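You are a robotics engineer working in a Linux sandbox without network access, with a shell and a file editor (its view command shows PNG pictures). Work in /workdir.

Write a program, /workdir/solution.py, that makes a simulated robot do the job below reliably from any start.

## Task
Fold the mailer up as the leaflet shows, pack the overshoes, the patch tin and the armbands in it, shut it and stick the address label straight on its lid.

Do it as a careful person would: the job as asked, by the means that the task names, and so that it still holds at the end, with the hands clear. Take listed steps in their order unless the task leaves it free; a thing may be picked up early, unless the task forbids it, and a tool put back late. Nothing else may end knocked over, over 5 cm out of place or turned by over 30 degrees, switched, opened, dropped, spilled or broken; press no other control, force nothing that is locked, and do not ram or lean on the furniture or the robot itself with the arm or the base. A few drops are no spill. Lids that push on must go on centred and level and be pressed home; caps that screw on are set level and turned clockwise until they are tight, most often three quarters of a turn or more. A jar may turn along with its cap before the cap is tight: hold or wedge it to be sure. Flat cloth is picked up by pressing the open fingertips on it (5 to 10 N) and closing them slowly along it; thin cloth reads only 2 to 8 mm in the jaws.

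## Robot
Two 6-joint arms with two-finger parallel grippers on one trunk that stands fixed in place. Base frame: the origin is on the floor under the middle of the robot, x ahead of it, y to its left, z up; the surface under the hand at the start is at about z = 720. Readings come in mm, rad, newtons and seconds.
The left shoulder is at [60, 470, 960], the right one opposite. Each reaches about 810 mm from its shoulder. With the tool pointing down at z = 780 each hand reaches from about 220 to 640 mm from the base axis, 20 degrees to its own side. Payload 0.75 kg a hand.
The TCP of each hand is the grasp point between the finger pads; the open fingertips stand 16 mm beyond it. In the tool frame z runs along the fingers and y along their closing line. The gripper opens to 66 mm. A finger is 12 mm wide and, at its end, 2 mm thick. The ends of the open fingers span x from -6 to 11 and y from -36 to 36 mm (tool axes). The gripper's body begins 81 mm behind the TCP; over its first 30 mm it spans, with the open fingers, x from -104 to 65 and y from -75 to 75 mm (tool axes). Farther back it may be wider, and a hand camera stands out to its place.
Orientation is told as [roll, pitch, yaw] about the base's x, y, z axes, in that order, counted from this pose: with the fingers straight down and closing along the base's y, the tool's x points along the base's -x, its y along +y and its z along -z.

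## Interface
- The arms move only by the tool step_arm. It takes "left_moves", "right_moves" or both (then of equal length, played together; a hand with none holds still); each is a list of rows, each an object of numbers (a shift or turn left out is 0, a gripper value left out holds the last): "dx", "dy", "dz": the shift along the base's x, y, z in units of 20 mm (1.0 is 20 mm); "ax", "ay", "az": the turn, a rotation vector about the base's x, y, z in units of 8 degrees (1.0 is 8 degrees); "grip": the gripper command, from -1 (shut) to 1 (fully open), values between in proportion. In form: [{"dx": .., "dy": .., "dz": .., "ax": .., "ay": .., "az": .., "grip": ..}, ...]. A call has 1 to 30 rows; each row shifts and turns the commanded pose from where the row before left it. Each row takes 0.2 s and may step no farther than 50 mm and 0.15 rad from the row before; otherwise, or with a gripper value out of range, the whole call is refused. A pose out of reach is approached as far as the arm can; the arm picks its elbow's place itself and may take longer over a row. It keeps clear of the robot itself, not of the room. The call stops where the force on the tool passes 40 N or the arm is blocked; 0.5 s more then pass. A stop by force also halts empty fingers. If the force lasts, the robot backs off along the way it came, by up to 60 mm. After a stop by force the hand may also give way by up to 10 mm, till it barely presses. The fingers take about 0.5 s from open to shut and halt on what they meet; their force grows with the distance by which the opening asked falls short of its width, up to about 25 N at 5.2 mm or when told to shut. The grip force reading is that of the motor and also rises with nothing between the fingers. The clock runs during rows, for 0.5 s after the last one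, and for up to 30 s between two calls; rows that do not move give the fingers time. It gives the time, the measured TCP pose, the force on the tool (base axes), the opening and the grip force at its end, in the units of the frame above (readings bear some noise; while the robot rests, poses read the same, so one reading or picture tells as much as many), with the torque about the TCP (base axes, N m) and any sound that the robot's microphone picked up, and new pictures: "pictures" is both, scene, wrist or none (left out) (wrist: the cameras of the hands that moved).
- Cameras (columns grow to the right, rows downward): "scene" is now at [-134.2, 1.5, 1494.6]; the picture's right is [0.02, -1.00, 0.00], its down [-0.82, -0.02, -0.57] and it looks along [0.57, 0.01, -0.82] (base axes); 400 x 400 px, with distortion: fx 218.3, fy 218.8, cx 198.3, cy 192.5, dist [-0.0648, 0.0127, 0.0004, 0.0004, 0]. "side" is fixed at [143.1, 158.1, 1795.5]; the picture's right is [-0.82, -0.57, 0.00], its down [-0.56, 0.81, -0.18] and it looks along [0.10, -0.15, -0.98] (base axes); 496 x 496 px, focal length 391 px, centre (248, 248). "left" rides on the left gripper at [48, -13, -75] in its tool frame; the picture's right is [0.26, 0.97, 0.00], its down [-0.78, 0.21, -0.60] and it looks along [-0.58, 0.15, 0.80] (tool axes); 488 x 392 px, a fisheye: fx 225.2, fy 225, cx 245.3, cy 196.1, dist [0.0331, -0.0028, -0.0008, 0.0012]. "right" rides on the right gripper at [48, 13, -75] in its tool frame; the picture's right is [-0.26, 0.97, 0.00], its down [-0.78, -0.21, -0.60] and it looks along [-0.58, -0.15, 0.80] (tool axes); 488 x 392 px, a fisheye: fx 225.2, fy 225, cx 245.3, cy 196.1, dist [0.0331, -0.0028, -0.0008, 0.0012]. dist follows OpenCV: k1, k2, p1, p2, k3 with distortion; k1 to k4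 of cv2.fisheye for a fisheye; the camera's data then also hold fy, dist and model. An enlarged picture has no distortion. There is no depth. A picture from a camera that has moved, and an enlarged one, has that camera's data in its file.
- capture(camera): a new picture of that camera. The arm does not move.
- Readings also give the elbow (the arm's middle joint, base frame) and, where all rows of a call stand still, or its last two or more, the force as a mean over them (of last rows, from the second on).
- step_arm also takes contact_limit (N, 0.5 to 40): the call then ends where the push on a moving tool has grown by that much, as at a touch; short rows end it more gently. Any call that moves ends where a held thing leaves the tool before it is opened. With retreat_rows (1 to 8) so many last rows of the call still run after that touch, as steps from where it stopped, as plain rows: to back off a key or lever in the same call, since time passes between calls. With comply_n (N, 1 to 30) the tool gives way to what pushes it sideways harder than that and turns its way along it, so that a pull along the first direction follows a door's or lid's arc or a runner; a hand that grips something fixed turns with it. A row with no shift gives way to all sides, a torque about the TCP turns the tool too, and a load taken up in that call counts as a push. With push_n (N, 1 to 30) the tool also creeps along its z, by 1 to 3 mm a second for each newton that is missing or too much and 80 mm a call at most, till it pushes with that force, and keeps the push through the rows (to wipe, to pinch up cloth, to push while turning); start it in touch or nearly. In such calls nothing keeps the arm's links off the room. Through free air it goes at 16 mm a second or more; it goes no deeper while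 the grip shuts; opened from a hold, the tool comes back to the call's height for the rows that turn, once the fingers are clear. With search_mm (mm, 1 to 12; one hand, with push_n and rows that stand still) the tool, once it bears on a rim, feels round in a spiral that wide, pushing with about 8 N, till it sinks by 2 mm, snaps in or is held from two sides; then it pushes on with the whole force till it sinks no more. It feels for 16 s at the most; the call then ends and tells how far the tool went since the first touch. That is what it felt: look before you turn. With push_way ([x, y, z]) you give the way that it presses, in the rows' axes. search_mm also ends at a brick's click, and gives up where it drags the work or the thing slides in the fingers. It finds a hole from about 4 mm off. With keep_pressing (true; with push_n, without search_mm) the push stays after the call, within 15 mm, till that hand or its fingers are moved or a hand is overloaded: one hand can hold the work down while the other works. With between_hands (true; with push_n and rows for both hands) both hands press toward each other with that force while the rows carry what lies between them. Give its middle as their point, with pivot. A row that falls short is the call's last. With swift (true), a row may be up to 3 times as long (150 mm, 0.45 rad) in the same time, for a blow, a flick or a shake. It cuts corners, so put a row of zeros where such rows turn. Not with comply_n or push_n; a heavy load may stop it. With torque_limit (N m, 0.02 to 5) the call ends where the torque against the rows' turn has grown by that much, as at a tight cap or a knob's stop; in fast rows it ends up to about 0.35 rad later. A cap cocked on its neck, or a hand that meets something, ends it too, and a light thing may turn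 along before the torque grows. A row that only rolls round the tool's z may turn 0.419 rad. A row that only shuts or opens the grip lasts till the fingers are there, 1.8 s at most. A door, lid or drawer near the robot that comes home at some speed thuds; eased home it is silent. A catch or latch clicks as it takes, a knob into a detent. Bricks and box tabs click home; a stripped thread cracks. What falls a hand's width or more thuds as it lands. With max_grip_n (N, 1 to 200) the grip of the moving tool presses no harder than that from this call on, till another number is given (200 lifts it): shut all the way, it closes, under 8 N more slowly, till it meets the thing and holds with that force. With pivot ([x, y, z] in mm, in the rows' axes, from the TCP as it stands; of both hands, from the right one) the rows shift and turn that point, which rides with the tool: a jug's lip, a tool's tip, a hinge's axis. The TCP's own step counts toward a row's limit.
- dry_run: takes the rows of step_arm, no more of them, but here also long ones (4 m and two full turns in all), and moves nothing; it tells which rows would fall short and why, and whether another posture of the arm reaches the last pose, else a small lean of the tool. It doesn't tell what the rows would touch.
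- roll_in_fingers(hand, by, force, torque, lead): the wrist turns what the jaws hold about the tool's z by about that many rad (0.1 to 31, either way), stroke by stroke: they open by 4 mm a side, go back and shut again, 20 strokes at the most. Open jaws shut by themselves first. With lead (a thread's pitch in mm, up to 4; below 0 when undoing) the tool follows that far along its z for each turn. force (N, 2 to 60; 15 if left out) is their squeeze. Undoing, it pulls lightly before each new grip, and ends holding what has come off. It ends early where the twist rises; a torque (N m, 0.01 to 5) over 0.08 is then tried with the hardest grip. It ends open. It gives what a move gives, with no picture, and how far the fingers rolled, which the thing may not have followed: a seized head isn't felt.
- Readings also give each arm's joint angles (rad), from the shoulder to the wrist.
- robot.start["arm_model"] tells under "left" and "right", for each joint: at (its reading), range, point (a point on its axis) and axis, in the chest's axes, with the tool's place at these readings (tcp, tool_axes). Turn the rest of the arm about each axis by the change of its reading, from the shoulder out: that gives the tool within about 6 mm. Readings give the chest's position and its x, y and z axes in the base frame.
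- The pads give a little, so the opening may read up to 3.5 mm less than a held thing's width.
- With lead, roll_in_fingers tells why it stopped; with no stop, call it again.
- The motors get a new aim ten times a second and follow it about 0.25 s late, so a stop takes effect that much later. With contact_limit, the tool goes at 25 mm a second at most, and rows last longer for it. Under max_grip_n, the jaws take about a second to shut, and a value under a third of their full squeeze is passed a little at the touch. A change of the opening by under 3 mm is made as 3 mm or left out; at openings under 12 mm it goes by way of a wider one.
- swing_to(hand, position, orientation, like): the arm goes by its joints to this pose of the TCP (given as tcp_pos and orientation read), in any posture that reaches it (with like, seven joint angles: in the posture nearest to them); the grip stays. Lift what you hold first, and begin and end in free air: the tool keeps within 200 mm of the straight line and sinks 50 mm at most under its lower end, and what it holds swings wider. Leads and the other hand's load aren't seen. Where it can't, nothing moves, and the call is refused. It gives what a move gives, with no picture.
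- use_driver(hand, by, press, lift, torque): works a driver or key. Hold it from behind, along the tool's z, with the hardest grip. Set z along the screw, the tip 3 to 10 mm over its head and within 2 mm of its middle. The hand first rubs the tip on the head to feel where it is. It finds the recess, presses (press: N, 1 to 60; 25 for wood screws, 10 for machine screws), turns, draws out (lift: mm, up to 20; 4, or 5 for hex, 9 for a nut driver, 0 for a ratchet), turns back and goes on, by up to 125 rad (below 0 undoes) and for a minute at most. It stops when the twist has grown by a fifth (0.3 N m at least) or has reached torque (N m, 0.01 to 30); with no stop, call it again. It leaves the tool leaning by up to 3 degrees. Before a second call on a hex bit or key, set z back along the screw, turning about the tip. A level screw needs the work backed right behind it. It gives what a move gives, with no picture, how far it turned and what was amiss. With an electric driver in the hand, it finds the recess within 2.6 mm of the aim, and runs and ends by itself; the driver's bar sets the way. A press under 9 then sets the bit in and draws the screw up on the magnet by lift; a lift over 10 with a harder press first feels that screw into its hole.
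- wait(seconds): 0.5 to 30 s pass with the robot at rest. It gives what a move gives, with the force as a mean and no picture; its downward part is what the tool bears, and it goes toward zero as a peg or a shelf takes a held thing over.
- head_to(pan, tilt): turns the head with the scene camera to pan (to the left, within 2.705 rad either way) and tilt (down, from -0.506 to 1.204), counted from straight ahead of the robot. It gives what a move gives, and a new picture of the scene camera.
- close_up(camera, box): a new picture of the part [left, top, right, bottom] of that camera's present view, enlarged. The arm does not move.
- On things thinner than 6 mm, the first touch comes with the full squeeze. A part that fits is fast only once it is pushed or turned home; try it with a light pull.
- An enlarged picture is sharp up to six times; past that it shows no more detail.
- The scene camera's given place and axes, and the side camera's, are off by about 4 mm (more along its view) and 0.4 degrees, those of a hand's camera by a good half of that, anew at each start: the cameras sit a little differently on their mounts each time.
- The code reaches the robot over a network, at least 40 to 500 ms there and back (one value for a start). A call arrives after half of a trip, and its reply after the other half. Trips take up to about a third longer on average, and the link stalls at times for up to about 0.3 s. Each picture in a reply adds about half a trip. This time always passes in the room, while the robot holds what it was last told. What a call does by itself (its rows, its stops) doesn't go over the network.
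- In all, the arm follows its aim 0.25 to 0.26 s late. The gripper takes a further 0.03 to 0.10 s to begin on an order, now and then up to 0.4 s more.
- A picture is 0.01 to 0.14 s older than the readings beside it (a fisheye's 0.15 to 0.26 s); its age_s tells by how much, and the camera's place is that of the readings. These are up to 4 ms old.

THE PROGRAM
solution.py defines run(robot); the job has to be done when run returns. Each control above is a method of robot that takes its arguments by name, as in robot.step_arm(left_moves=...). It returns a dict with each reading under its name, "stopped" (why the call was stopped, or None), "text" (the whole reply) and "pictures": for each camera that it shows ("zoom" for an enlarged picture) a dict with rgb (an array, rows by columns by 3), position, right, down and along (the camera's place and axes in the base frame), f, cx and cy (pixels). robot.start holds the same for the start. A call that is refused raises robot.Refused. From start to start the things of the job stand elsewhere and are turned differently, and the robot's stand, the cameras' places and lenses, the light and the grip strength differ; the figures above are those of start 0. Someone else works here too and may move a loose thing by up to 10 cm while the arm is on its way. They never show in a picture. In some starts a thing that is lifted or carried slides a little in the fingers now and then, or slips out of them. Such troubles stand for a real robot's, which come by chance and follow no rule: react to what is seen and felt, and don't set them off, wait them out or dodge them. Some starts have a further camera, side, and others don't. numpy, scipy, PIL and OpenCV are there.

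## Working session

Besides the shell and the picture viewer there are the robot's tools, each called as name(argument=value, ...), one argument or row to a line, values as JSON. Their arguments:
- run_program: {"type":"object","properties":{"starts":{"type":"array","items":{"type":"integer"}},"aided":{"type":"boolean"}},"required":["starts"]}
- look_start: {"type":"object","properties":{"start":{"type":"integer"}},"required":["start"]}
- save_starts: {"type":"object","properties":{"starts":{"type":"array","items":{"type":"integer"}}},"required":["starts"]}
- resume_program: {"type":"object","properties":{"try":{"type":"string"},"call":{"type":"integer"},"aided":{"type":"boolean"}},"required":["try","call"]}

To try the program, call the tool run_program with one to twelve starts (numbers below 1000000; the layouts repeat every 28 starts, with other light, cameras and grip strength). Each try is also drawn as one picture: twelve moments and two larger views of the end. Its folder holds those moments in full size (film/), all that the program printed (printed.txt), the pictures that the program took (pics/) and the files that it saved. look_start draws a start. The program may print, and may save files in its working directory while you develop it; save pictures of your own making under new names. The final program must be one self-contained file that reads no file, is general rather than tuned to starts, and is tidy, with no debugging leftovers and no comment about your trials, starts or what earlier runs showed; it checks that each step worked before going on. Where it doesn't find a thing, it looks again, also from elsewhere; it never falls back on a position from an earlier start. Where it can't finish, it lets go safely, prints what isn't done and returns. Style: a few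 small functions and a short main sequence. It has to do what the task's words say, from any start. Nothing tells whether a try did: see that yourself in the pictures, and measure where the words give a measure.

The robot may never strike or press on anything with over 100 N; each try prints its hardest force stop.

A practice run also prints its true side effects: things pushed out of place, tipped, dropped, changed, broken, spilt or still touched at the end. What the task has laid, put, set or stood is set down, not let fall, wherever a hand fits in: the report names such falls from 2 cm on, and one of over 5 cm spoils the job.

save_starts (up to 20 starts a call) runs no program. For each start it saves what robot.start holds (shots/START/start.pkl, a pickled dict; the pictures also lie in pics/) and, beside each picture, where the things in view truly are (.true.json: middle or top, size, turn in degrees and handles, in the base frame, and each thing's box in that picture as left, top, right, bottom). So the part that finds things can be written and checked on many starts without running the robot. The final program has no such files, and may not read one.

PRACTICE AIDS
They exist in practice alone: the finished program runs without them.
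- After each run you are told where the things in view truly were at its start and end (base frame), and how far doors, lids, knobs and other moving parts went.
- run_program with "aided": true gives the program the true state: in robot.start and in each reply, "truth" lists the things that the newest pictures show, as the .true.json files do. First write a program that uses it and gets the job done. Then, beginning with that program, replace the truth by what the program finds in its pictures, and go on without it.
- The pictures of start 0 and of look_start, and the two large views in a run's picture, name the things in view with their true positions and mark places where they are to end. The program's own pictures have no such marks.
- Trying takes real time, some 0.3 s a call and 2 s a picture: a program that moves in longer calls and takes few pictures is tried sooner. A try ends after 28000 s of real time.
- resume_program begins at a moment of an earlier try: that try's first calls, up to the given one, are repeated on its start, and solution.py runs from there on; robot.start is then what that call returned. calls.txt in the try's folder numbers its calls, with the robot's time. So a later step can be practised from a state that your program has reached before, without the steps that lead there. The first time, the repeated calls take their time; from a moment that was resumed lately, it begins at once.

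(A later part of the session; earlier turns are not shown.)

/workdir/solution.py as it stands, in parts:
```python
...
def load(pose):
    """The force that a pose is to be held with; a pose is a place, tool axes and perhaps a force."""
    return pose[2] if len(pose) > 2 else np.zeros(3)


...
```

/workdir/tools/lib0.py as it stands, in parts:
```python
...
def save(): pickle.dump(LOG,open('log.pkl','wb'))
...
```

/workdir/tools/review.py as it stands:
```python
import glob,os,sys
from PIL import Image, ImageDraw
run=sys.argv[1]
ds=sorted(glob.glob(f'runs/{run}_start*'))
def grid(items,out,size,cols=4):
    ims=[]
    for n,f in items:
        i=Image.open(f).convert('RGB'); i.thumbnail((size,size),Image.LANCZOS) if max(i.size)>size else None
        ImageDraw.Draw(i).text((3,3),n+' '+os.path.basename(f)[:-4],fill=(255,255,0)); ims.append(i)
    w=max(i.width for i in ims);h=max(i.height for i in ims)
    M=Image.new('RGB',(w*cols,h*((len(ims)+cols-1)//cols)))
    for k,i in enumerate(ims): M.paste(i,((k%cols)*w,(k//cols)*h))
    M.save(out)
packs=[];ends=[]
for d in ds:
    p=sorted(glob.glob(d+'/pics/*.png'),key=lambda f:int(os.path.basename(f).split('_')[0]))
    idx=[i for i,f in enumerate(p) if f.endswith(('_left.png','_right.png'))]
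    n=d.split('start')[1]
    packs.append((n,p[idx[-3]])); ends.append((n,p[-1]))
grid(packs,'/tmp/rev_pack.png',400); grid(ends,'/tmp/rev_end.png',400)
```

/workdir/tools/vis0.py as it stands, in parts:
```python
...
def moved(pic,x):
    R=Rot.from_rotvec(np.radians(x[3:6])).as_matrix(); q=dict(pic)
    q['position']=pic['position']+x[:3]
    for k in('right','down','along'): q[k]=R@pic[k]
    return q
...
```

```bash
cd /workdir && python3 - <<'EOF'
import glob,json
from PIL import Image, ImageDraw
rows=[]
for run in ('125_start3001','125_start3002','125_start3004','125_start3006','126_start3015'):
    fs=sorted(glob.glob(f'runs/{run}/pics/*.png'))
    num=lambda f:int(f.split('/')[-1][:3])
    left=[f for f in fs if f.endswith('_left.png') and num(f)>200]
    lo,hi=num(left[0])-8,num(left[-1])
    z=[(f,json.load(open(f[:-4]+'.json'))) for f in fs if f.endswith('_zoom.png') and lo<=num(f)<=hi]
    fmin=min(j['f'] for _,j in z)
    wide=[f for f,j in z if j['f']<1.15*fmin]
    print(run,[num(f) for f in wide]); rows.append(wide[:4])
M=Image.new('RGB',(4*300,5*200))
for r,row in enumerate(rows):
    for c,f in enumerate(row):
        i=Image.open(f).convert('RGB'); w,h=i.size; i=i.crop((0,h//6,w,h*5//6)).resize((300,200),Image.LANCZOS); ImageDraw.Draw(i).text((3,3),f.split('/')[1][-4:]+' '+f.split('/')[-1],fill=(255,255,0)); M.paste(i,(c*300,r*200))
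M.save('/tmp/moved.png')
EOF
python3 tools/review.py 127; md5sum solution.py /tmp/clean_125.py
```

```text
125_start3001 [389, 421, 435, 467]
125_start3002 [388, 419, 433, 462]
125_start3004 [401, 436, 451, 482]
125_start3006 [442, 471, 487, 518]
126_start3015 [389, 422, 453, 467]
960cbf42e6a7247359eb968d84efad3a  solution.py
960cbf42e6a7247359eb968d84efad3a  /tmp/clean_125.py
```

```bash
cd /workdir && md5sum solution.py && ls runs | tail -15 && cat runs/127_start3024/printed.txt && tail -40 runs/127_start3024/calls.txt
```

```text
960cbf42e6a7247359eb968d84efad3a  solution.py
126_start3018
126_start3019
126_start3020
126_start3021
126_start3022
127_start3023
127_start3024
127_start3025
127_start3026
127_start3027
127_start3028
127_start3029
127_start3030
127_start3031
127_start3032
Trying to take the label: the arm was stopped: stopped in row 2 (right hand): the force on the tool passed its limit at 40 N (the readings are from after the stop); the commanded pose is now the measured one.
Trying to take the label: the label is not to be seen.
Trying to take the label: the label is not to be seen.
Trying to take the label: the label is not to be seen.
Stopped: it did not work in four tries. Not done: take the label; lay the label on the lid; press the label on; see that the lid stays shut; see that the label is straight.
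547 1278.8 s step_arm
548 1280.2 s step_arm
549 1282.7 s step_arm
550 1284.0 s wait
551 1284.4 s capture
552 1287.0 s step_arm
553 1288.3 s step_arm
554 1289.4 s step_arm
555 1289.8 s close_up
556 1291.4 s step_arm
557 1291.8 s close_up
558 1292.6 s close_up
559 1294.1 s step_arm
560 1297.8 s step_arm
561 1299.2 s wait
562 1299.6 s capture
563 1303.5 s step_arm
564 1304.8 s step_arm
565 1307.5 s step_arm
566 1308.9 s wait
567 1309.2 s capture
568 1312.1 s step_arm
569 1313.3 s step_arm
570 1314.4 s step_arm
571 1314.8 s close_up
572 1316.4 s step_arm
573 1316.8 s close_up
574 1317.6 s close_up
575 1319.1 s step_arm
576 1322.8 s step_arm
577 1324.2 s wait
578 1324.5 s capture
579 1328.4 s step_arm
580 1329.8 s step_arm
581 1332.5 s step_arm
582 1333.9 s wait
583 1334.3 s capture
584 1337.2 s step_arm
585 1338.3 s step_arm
586 1339.4 s step_arm
```

View /workdir/runs/127_start3024/film.png

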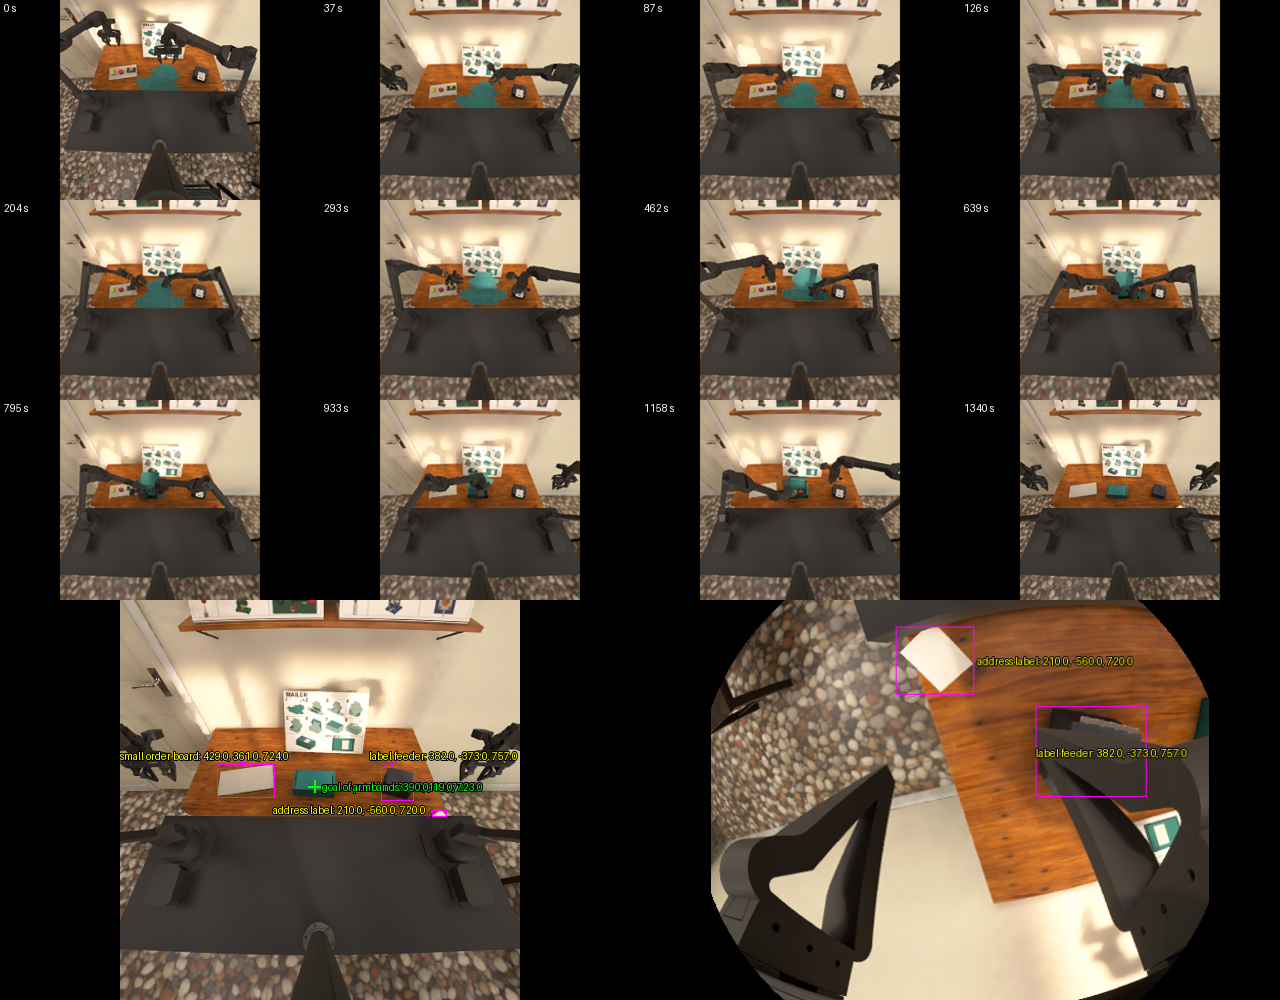

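```bash
cd /workdir && cat src/j_label.py src/k_main.py
```

```text
# ---------------------------------------------------------------- the label

LID_TOP = 65.0
PINCH = vec(21, -32, 0)     # where the label is held, from its middle
SAG = vec(-1.7, 2.5, -2)    # by how much a label that sags from its corner seems shifted and turned
LABEL_SPOT = (20, 1)        # where the leaflet shows it on the lid


def take_label(rig):
    """Pinch the corner that overhangs the feeder, from the side, and peel the label off."""
    def pose(u, v, z, lean=47):
        at, B = place_of(*place, FEEDER_TOP)
        return at + B @ (PINCH + [u, v, z]), tool(place[2] + 180, lean, place[2] + 90)

    def still_there():
        at = vec(*place[:2], FEEDER_TOP)
        now = label_in(scene_zoom(rig, at, 90), grid(at, (70, 70), 2, FEEDER_TOP), place[2] + np.arange(-15, 16, 3))
        return now if now is not None and np.abs(now - place).max() < 10 else None

    rig.swing(**REST)
    look(rig)
    for _ in range(3):
        place = find_label(rig)
        rig.grip(right=20)
        rig.swing(right=pose(45, 0, 80))
        rig.move(step=10, right=[pose(30, 0, 30), pose(30, 0, 0)])
        rig.settle("right")
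        now = still_there()
        if now is not None:
            place = now
            break
        rig.move(right=pose(45, 0, 80))
        rig.swing(right=REST["right"])
    else:
        raise Trouble("the label does not keep still")
    rig.move(step=4, right=[pose(24, 0, 0), pose(0, 0, -2)])
    rig.grip(right=0)
    label_truth(rig,('pinched', place_of(*place)[1].T @ (rig.arms['right'].pose()[0] - vec(*place[:2], FEEDER_TOP))))
    taken = rig.arms["right"].goal
    rig.work(step=4, right=[pose(0, -2, 12), pose(0, -4, 40, 55), pose(0, -4, 90, 70)])
    label_truth(rig,'peeled')
    rig.move(step=15, right=spot(rig, "right", (LABEL_SPOT[0] + 16, PINCH[1], LID_TOP + 90), (90, 72, 0)))
    if still_there() is not None:
        raise Trouble("the label has stayed on the feeder")
    rig.taken["right"] = taken


def label_offset(rig, height, droop):
    """How far the label is from its place on the lid, in mm and degrees."""
    at, B = place_of(*rig.blank)
    middle = at + B @ vec(*LABEL_SPOT, LID_TOP + height)
    pic = scene_zoom(rig, at + [0, 0, LID_TOP], 130)
    place = label_in(pic, grid(middle, (80, 80), 2, middle[2]), rig.blank[2] + np.arange(-60, 61, 3), droop)
    if place is None:
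        raise Trouble("the label does not show at the lid")
    off = vec(*(place[:2] - middle[:2]) @ B[:2, :2], place[2] - rig.blank[2])
    note('label off', off); WRIST.append(('label', pic, place, rig.blank, off))
    return off


def lay_label(rig):
    """Lay the label on the lid, its left edge first, and keep it there with the left hand while the right lets go."""
    def pose(reach, z, lean):
        u, v, _ = vec(*LABEL_SPOT, 0) + shift + rot_z(np.radians(twist)) @ vec(reach - 30, PINCH[1], 0)
        return spot(rig, "right", (u, v, LID_TOP + z), (90 + twist, lean, twist))

    if not rig.taken:
        return
    shift, twist = np.zeros(3), 0.0
    approach(rig, lambda: {"right": pose(46, 90, 72)})
    for _ in range(4):
        rig.move(step=10, right=pose(46, 42, 72))
        rig.settle("right")
        off = label_offset(rig, 30, 24) - SAG
        label_truth(rig,'over')
        shift, twist = rot_z(np.radians(-off[2])) @ (shift - [*off[:2], 0]), twist - off[2]
        if abs(off[2]) < 1.5:
            break
    rig.work(step=3, right=[pose(46, 20, 72), pose(48, 12, 69), pose(49, 7, 62)])
    rig.grip(left=0)
    rig.swing(left=on_label(rig, -18, -10, 70))
    press(rig, 6, left=on_label(rig, -18, -10))
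    p, R = pose(49, 7, 62)
    free = p + 6 * R[:, 1] * np.sign(R[2, 1]), R
    rig.work(step=2, jaws={"right": 12}, right=free)
    rig.taken.clear()
    rig.work(step=4, right=backed(free, 50))
    label_truth(rig,'free')
    leave(rig, "right", 30, 30)
    lift(rig, "left", 20)


def on_label(rig, u, v, z=0):
    return spot(rig, "left", (-LABEL_SPOT[0] - u, LABEL_SPOT[1] + v, LID_TOP + z), (90, 15, 0))


def rub_label(rig):
    """Press the label on, spot by spot."""
    for u in (-19, 0, 19):
        rig.move(left=on_label(rig, -70, -20, 70))
        look(rig)
        off = label_offset(rig, 0, 0)
        label_truth(rig,'row')
        for v in (28, 9, -10, -29):
            press(rig, 6, left=on_label(rig, u + off[0], v + off[1]))
            lift(rig, "left", 22)
    leave(rig, "left", 0, 40)
    look(rig)
    label_truth(rig,'done')


def check_label(rig):
    look(rig)
    off = label_offset(rig, 0, 0)
    if np.any(np.abs(off) > [10, 10, 4]):
        raise Trouble(f"the label is {np.hypot(*off[:2]):.0f} mm and {abs(off[2]):.0f} degrees off its place")
# ---------------------------------------------------------------- the job

# the steps in their order: what each does, its function with its arguments, and the creases that it moves
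STEPS = [
    ("stand the back wall up", (stand_back_wall,), ("back", "left wing", "rock")),
    ("stand the front wall up", (stand_front_wall,), ("front", "left front ear")),
    *[(f"fold the {hand} back ear in", (fold_back_ear, hand), (f"{hand} back ear",)) for hand in ("right", "left")],
    *[(f"fold the {hand} side", (fold_side, hand), ("front", f"{hand} front ear", f"{hand} outer", f"{hand} top"))
      for hand in ("left", "right")],
    *[(f"pack the {name}", (pack, name), ()) for name in GOODS],
    *[(f"fold the {hand} wing in", (fold_lid_side, hand), ("flap", f"{hand} wing")) for hand in ("left", "right")],
    ("shut the lid", (shut_lid,), ()),
    ("take the label", (take_label,), ()),
    ("lay the label on the lid", (lay_label,), ()),
    ("press the label on", (rub_label,), ()),
    ("see that the lid stays shut", (keep_shut,), ()),
    ("see that the label is straight", (check_label,), ())]


def withdraw(rig):
    """Let go of the card and take both hands to rest, the more open one first."""
    for hand in sorted(SIDE, key=lambda hand: -rig.arms[hand].gap // 12):
        arm = rig.arms[hand]
        tip, axes = arm.pose()
        if tip[2] < TABLE + 180 or axes[2, 2] > -0.8:
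            try:
                rig.work(**{hand: arm.pose()})
                if 0.8 < arm.gap < 60 and hand not in rig.taken:
                    rig.grip(**{hand: 66 if tip[2] < TABLE + 30 else max(36, arm.opening)})
                rig.work(step=10, **{hand: [shifted(backed(arm.pose(), back), vec(0, 0, up)) for back, up in ((35, 5), (50, 70))]})
            except Trouble:
                pass
        rig.swing(**{hand: REST[hand]})


def attempt(rig, words, step, creases):
    """Do a step; if it goes wrong, let go, see how things stand and do what is left of it."""
    for again in range(4):
        try:
            if again:
                withdraw(rig)
                look(rig, *creases)
            return step[0](rig, *step[1:])
        except Trouble as why:
            print(f"Trying to {words}: {why}."); note('AGAIN', caller_of(why), why)
    raise Trouble("it did not work in four tries")


def give_up(rig):
    """Put back what a hand still carries, and leave the work alone."""
    try:
        withdraw(rig)
        for hand, pose in list(rig.taken.items()):
            rig.swing(**{hand: shifted(pose, vec(0, 0, 90))})
            rig.work(**{hand: shifted(pose, vec(0, 0, 2))})
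            rig.grip(**{hand: 66 if hand == "left" else 20})
            del rig.taken[hand]
            withdraw(rig)
    except Trouble as why:
        print(f"Could not withdraw: {why}.")


def main(robot):
    rig, left = Rig(robot), list(STEPS)
    try:
        survey(rig); checkpoint(rig, 'survey')
        while left:
            attempt(rig, *left[0])
            left.pop(0); checkpoint(rig, f's{len(STEPS) - len(left)}')
        withdraw(rig)
        print("The mailer is folded, packed, shut and labelled.")
    except Exception as why:
        note(traceback.format_exc())
        give_up(rig)
        print(f"Stopped: {why}. Not done: " + "; ".join(words for words, _, _ in left) + ".")
```

```bash
cd /workdir && sed -n 490,548p runs/127_start3024/calls.txt | tr '\n' ';' ; ls runs/127_start3024 runs/127_start3024/pics | tail -50; cat src/b_ctl.py
```

```text
490 1162.8 s step_arm;491 1164.8 s step_arm;492 1169.7 s step_arm;493 1170.1 s close_up;494 1172.0 s step_arm;495 1177.5 s step_arm;496 1177.9 s close_up;497 1179.7 s step_arm;498 1180.8 s step_arm;499 1183.7 s step_arm;500 1185.6 s step_arm;501 1187.5 s step_arm;502 1189.5 s step_arm;503 1191.2 s step_arm;504 1192.7 s step_arm;505 1194.0 s step_arm;506 1195.2 s step_arm;507 1197.6 s step_arm;508 1200.0 s step_arm;509 1210.9 s wait;510 1213.4 s step_arm;511 1214.5 s step_arm;512 1220.4 s step_arm;513 1221.7 s step_arm;514 1224.6 s step_arm;515 1225.0 s close_up;516 1226.8 s wait;517 1227.2 s capture;518 1229.1 s step_arm;519 1231.6 s step_arm;520 1235.5 s step_arm;521 1235.9 s close_up;522 1236.7 s close_up;523 1238.5 s step_arm;524 1241.2 s step_arm;525 1244.2 s step_arm;526 1245.2 s step_arm;527 1246.3 s step_arm;528 1247.4 s step_arm;529 1248.5 s step_arm;530 1248.9 s close_up;531 1251.8 s step_arm;532 1253.5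 s step_arm;533 1254.6 s swing_to;534 1255.7 s step_arm;535 1256.8 s step_arm;536 1260.1 s step_arm;537 1261.2 s swing_to;538 1263.9 s step_arm;539 1264.3 s close_up;540 1265.8 s step_arm;541 1266.2 s close_up;542 1267.0 s close_up;543 1269.4 s step_arm;544 1273.1 s step_arm;545 1274.5 s wait;546 1274.9 s capture;547 1278.8 s step_arm;548 1280.2 s step_arm;532_zoom.json
532_zoom.png
536_zoom.json
536_zoom.png
546_zoom.json
546_zoom.png
551_zoom.json
551_zoom.png
554_zoom.json
554_zoom.png
574_zoom.json
574_zoom.png
576_left.json
576_left.png
580_zoom.json
580_zoom.png
581_zoom.json
581_zoom.png
589_zoom.json
589_zoom.png
598_zoom.json
598_zoom.png
600_zoom.json
600_zoom.png
601_zoom.json
601_zoom.png
605_right.json
605_right.png
610_right.json
610_right.png
615_zoom.json
615_zoom.png
617_zoom.json
617_zoom.png
618_zoom.json
618_zoom.png
622_right.json
622_right.png
627_right.json
627_right.png
631_zoom.json
631_zoom.png
633_zoom.json
633_zoom.png
634_zoom.json
634_zoom.png
638_right.json
638_right.png
643_right.json
643_right.png
# ---------------------------------------------------------------- moving the arms

class Arm:
    """One arm: where its fingertips truly are, and what to command so that they get to a goal."""

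    def __init__(self, hand, reply):
        self.hand = hand
        self.set_errors(np.zeros(18))
        self.opening = 66.0
        self.q = np.delete(reply[hand + "_joint angles"], 2)
        self.command = (reply[hand + "_tcp_pos"] + vec(0, 0, 4), DOWN)
        self.drift = np.zeros(6)        # what the joints' commands are off by, learned in free motion
        self.bent = np.zeros(6)         # what they are ahead by in order to exert a force
        self.read(reply)
        self.aim = self.q
        self.goal = self.pose()
        self.sure = True                # whether the commanded pose is known exactly

    def read(self, reply):
        tcp = np.array(reply[self.hand + "_tcp_pos"])
        R = Rotation.from_euler("xyz", reply[self.hand + "_orientation"]).as_matrix() @ DOWN
        told = np.delete(reply[self.hand + "_joint angles"], 2)
        fine = joints_for(self.hand, tcp, R, told)
        self.q = told if fine is None or np.abs(fine - told).max() > 0.02 else fine
        self.gap = reply[self.hand + "_opening"]
        self.force = np.array(reply[self.hand + "_force"])

    def set_errors(self, errors):
        """Joint offsets, shift and turn of the arm's foot, shift and turn of its camera (mm, degrees)."""
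        self.offsets, self.mount = np.radians(errors[:6]), errors[12:]
        self.foot_turn = turn(np.radians(errors[9:12]))
        foot = vec(60, -470 * SIDE[self.hand], 960)
        self.foot_shift = errors[6:9] + foot - self.foot_turn @ foot

    def pose(self, q=None):
        """True place of the fingertips and true tool axes."""
        tcp, R = chain(self.hand, (self.q if q is None else q) + self.offsets)[:2]
        return self.foot_turn @ (tcp + R @ TIP) + self.foot_shift, self.foot_turn @ R

    def solve(self, p, R, near=None):
        """Joint readings that put the fingertips here, leant a little where the joints ask for it; None if out of reach."""
        back = self.foot_turn.T
        q = joints_for(self.hand, back @ (p - R @ TIP - self.foot_shift), back @ R)
        if q is not None:
            q = q - self.offsets
            if np.all((q > LIMITS[0]) & (q < LIMITS[1])) and (near is None or np.abs(q - near).max() < 1.5):
                return q
        if near is None:
            out = unit((p - vec(60, -470 * SIDE[self.hand], 0)) * [1, 1, 0])
            near = q if q is not None else self.solve(p - 40 * out, R)

        def misfit(q):
            at, axes = self.pose(q)
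            return np.r_[at - p, 10 * turn_of(axes @ R.T), 0.3 * (q - near)]

        if near is not None:
            fit = least_squares(misfit, np.clip(near, LIMITS[0] + 1e-3, LIMITS[1] - 1e-3), bounds=LIMITS, x_scale=0.1, max_nfev=25)
            if np.linalg.norm(fit.fun[:3]) < 1 and np.linalg.norm(fit.fun[3:6]) < 5:
                return fit.x

    def joints(self, pose, near=None):
        q = self.solve(*pose[:2], near)
        if q is None:
            raise Trouble(f"the {self.hand} hand cannot reach {pose[0].round()}")
        return q

    def forget_command(self):
        """After a stop the arm is told to stay about where it is."""
        self.command, self.goal, self.aim = chain(self.hand, self.q)[:2], self.pose(), self.q
        self.drift, self.bent, self.sure = np.zeros(6), np.zeros(6), False

    def slack(self):
        """By how much each joint's command leads the joint."""
        told = joints_for(self.hand, *self.command, self.q)
        return np.zeros(6) if told is None else told - self.q - self.drift - self.bent

    def commands(self, path):
        """Command poses for a path of joint angles and fingertip forces: each joint is led by its friction and its load."""
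        lead, before, out = np.clip(self.slack(), -FRICTION, FRICTION), self.q + self.bent, []
        for q, force in path:
            tcp, _, points, axes = chain(self.hand, q)
            give = np.cross(axes, tcp - points) / STIFFNESS[:, None]
            self.bent = give @ force
            bias = 5 * (give[:, :2] @ force[:2]) * [1, 0, 1, 1, 1, 1] + [0, force[2] < -1, 0, 0, 0, 0]
            lead = np.clip(lead + 12 * (q + self.bent - before) + bias, -FRICTION, FRICTION)
            before = q + self.bent
            out.append(chain(self.hand, before + lead + self.drift)[:2])
        self.lead, self.aim = lead, path[-1][0]
        return out

    def learn(self):
        """After a free motion: put what is left of the error down to the commands."""
        slack = self.slack()
        sliding = np.abs(self.lead) > 0.99 * FRICTION
        extra = np.where(sliding, slack - self.lead, slack - np.clip(slack, -FRICTION, FRICTION))
        self.drift += 0.8 * np.clip(extra, -0.03, 0.03)


def load(pose):
    """The force that a pose is to be held with; a pose is a place, tool axes and perhaps a force."""
    return pose[2] if len(pose) > 2 else np.zeros(3)


def between(a, b, t):
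    return a[0] + t * (b[0] - a[0]), turn(t * turn_of(b[1] @ a[1].T)) @ a[1], load(a) + t * (load(b) - load(a))


def apart(a, b):
    return np.linalg.norm(np.r_[b[0] - a[0], 1.3 * (load(b) - load(a))]), np.linalg.norm(turn_of(b[1] @ a[1].T))


class Rig:
    """The robot, moved by true fingertip poses."""

    def __init__(self, robot):
        self.robot = robot
        self.arms = {hand: Arm(hand, robot.start) for hand in SIDE}
        self.clicks = 0
        self.blank = None       # the mailer's place: x, y and yaw
        self.tray = None        # the place where it is to be packed and shut
        self.angles = {}        # how far its creases are folded
        self.taken = {}         # for a hand that carries something, the pose in which it took it
        self.found = {}         # where each of the goods was last found

    def angle(self, crease):
        return self.angles.get(crease, 0.0)

    def call(self, name, **args):
        """Use a control of the robot and take in its readings."""
        try:
            reply = getattr(self.robot, name)(**args)
        except self.robot.Refused as why:
            raise Trouble(f"{name} was refused: {why}")
        self.clicks += sum(line.count("click") for line in reply["text"].splitlines() if line.startswith("heard"))
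        if "left_tcp_pos" in reply:
            for arm in self.arms.values():
                arm.read(reply)
        return reply

    def send(self, rows, **args):
        """Play rows for some hands, and raise trouble if they do not run to their end."""
        reply = self.call("step_arm", **{hand + "_moves": own for hand, own in rows.items()}, **args)
        why = reply["stopped"]
        if why or "out of reach" in reply["text"]:
            for hand in SIDE if why else rows:
                self.arms[hand].forget_command()
            raise (CutShort if not why or "left the tool" in why else Trouble)(f"the arm was stopped: {why or 'out of reach'}")

    def play(self, paths, jaws={}):
        """Send joint paths of equal length, one row for each point; jaws gives openings to reach on the way."""
        poses = {hand: self.arms[hand].commands(path) for hand, path in paths.items()}
        rows = {hand: [] for hand in paths}
        at = {hand: self.arms[hand].command for hand in paths}
        count = len(next(iter(poses.values())))
        for k in range(count):
            for hand, mm in jaws.items():
                self.arms[hand].opening += (mm - self.arms[hand].opening) / (count - k)
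            gaps = [apart(at[hand], poses[hand][k]) for hand in paths]
            parts = int(max(max(d / 48, a / 0.145) for d, a in gaps)) + 1
            for hand in paths:
                shift, spin = poses[hand][k][0] - at[hand][0], turn_of(poses[hand][k][1] @ at[hand][1].T)
                values = np.r_[shift / 20 / parts, np.degrees(spin) / 8 / parts, self.arms[hand].opening / 33 - 1]
                rows[hand] += [dict(zip(("dx", "dy", "dz", "ax", "ay", "az", "grip"), values.tolist()))] * parts
                at[hand] = poses[hand][k]
        for k in range(0, len(next(iter(rows.values()))), 30):
            self.send({hand: own[k:k + 30] for hand, own in rows.items()})
        for hand in paths:
            self.arms[hand].command = at[hand]

    def move(self, step=20.0, free=True, jaws={}, **ways):
        """Move hands along straight lines through fingertip poses; each hand gets equally many."""
        ways = {hand: [self.arms[hand].goal] + (w if isinstance(w, list) else [w]) for hand, w in ways.items()}
        paths = {hand: [] for hand in ways}
        for k in range(1, len(next(iter(ways.values())))):
            gaps = [apart(w[k - 1], w[k]) for w in ways.values()]
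            n = int(max(max(d / step, a / min(0.13, step / 100)) for d, a in gaps)) + 1
            t = 0.0
            while t < 0.9999:
                now = {hand: paths[hand][-1][0] if paths[hand] else self.arms[hand].aim for hand in ways}
                for part in (1 / n, 0.5 / n, 0.25 / n):
                    later = min(1.0, t + part)
                    then = {hand: self.arms[hand].joints(between(w[k - 1], w[k], later), now[hand]) for hand, w in ways.items()}
                    if max(np.abs(then[hand] - now[hand]).max() for hand in ways) < 0.2:
                        break
                t = later
                for hand, w in ways.items():
                    paths[hand].append((then[hand], between(w[k - 1], w[k], t)[2]))
        self.play(paths, jaws)
        for hand, w in ways.items():
            self.arms[hand].goal = w[-1]
            if free is True or (free and hand in free):
                self.arms[hand].learn()

    def work(self, step=8.0, jaws={}, **ways):
        """Move hands that are in touch with card; if that is cut short, go on from there and let the other hand hold on."""
        ways = {hand: w if isinstance(w, list) else [w] for hand, w in ways.items()}
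        goals, lead = {hand: arm.goal for hand, arm in self.arms.items()}, next(iter(ways))
        for _ in range(4):
            try:
                return self.move(step, False, jaws, **ways)
            except CutShort:
                gaps = [apart(self.arms[lead].pose(), pose[:2])[0] for pose in ways[lead]]
                done = min(np.argmin(gaps) + 1, len(gaps) - 1)
                ways = {hand: ways.get(hand, [goals[hand]] * len(gaps))[done:] for hand in SIDE}
        raise Trouble("the arm does not get along")

    def pin_command(self, hand):
        """A stop leaves the commanded pose known only roughly; give it anew."""
        arm = self.arms[hand]
        if not arm.sure:
            tcp, R = chain(hand, arm.q)[:2]
            self.call("swing_to", hand=hand, position=(tcp + [0, 0, 4]).tolist(),
                      orientation=Rotation.from_matrix(R @ DOWN).as_euler("xyz").tolist(), like=np.insert(arm.q, 2, 0).tolist())
            arm.command, arm.drift, arm.sure = (tcp + [0, 0, 4], R), np.zeros(6), True

    def swing(self, **goals):
        """Move hands through free air by their joints, with the wrist in its usual posture."""
        for hand in goals:
            self.pin_command(hand)
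        ends = {hand: self.arms[hand].joints(goal) for hand, goal in goals.items()}
        n = int(max(np.max(np.abs(q - self.arms[hand].q) / [0.07, 0.07, 0.08, 0.13, 0.13, 0.13])
                    for hand, q in ends.items())) + 1
        self.play({hand: [(q, np.zeros(3)) for q in np.linspace(self.arms[hand].q, end, n + 1)[1:]] for hand, end in ends.items()})
        for hand, goal in goals.items():
            self.arms[hand].goal = goal
            self.arms[hand].learn()

    def miss(self, hand):
        return self.arms[hand].pose()[0] - self.arms[hand].goal[0]

    def settle(self, *hands, within=1.0, tries=4):
        """Correct free hands until they are at their goals."""
        for _ in range(tries):
            off = [hand for hand in hands if np.linalg.norm(self.miss(hand)) > within]
            if not off:
                return
            self.move(**{hand: self.arms[hand].goal for hand in off})

    def grip(self, **openings):
        """Set the jaws' opening in mm with the arms at rest; jaws that pinch something let it go gently."""
        rows = {}
        for hand, mm in openings.items():
            arm = self.arms[hand]
            gently = [min(mm, arm.gap + more) for more in (1, 1, 4, 4, 8, 13)] if 0.8 < arm.gap < mm and arm.opening == 0 else []
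            rows[hand], arm.opening = [{"grip": opening / 33 - 1} for opening in gently + [mm, mm]], mm
        goals = {hand: arm.goal for hand, arm in self.arms.items()}
        try:
            self.send(rows)
        except CutShort:
            self.work(**goals)
```

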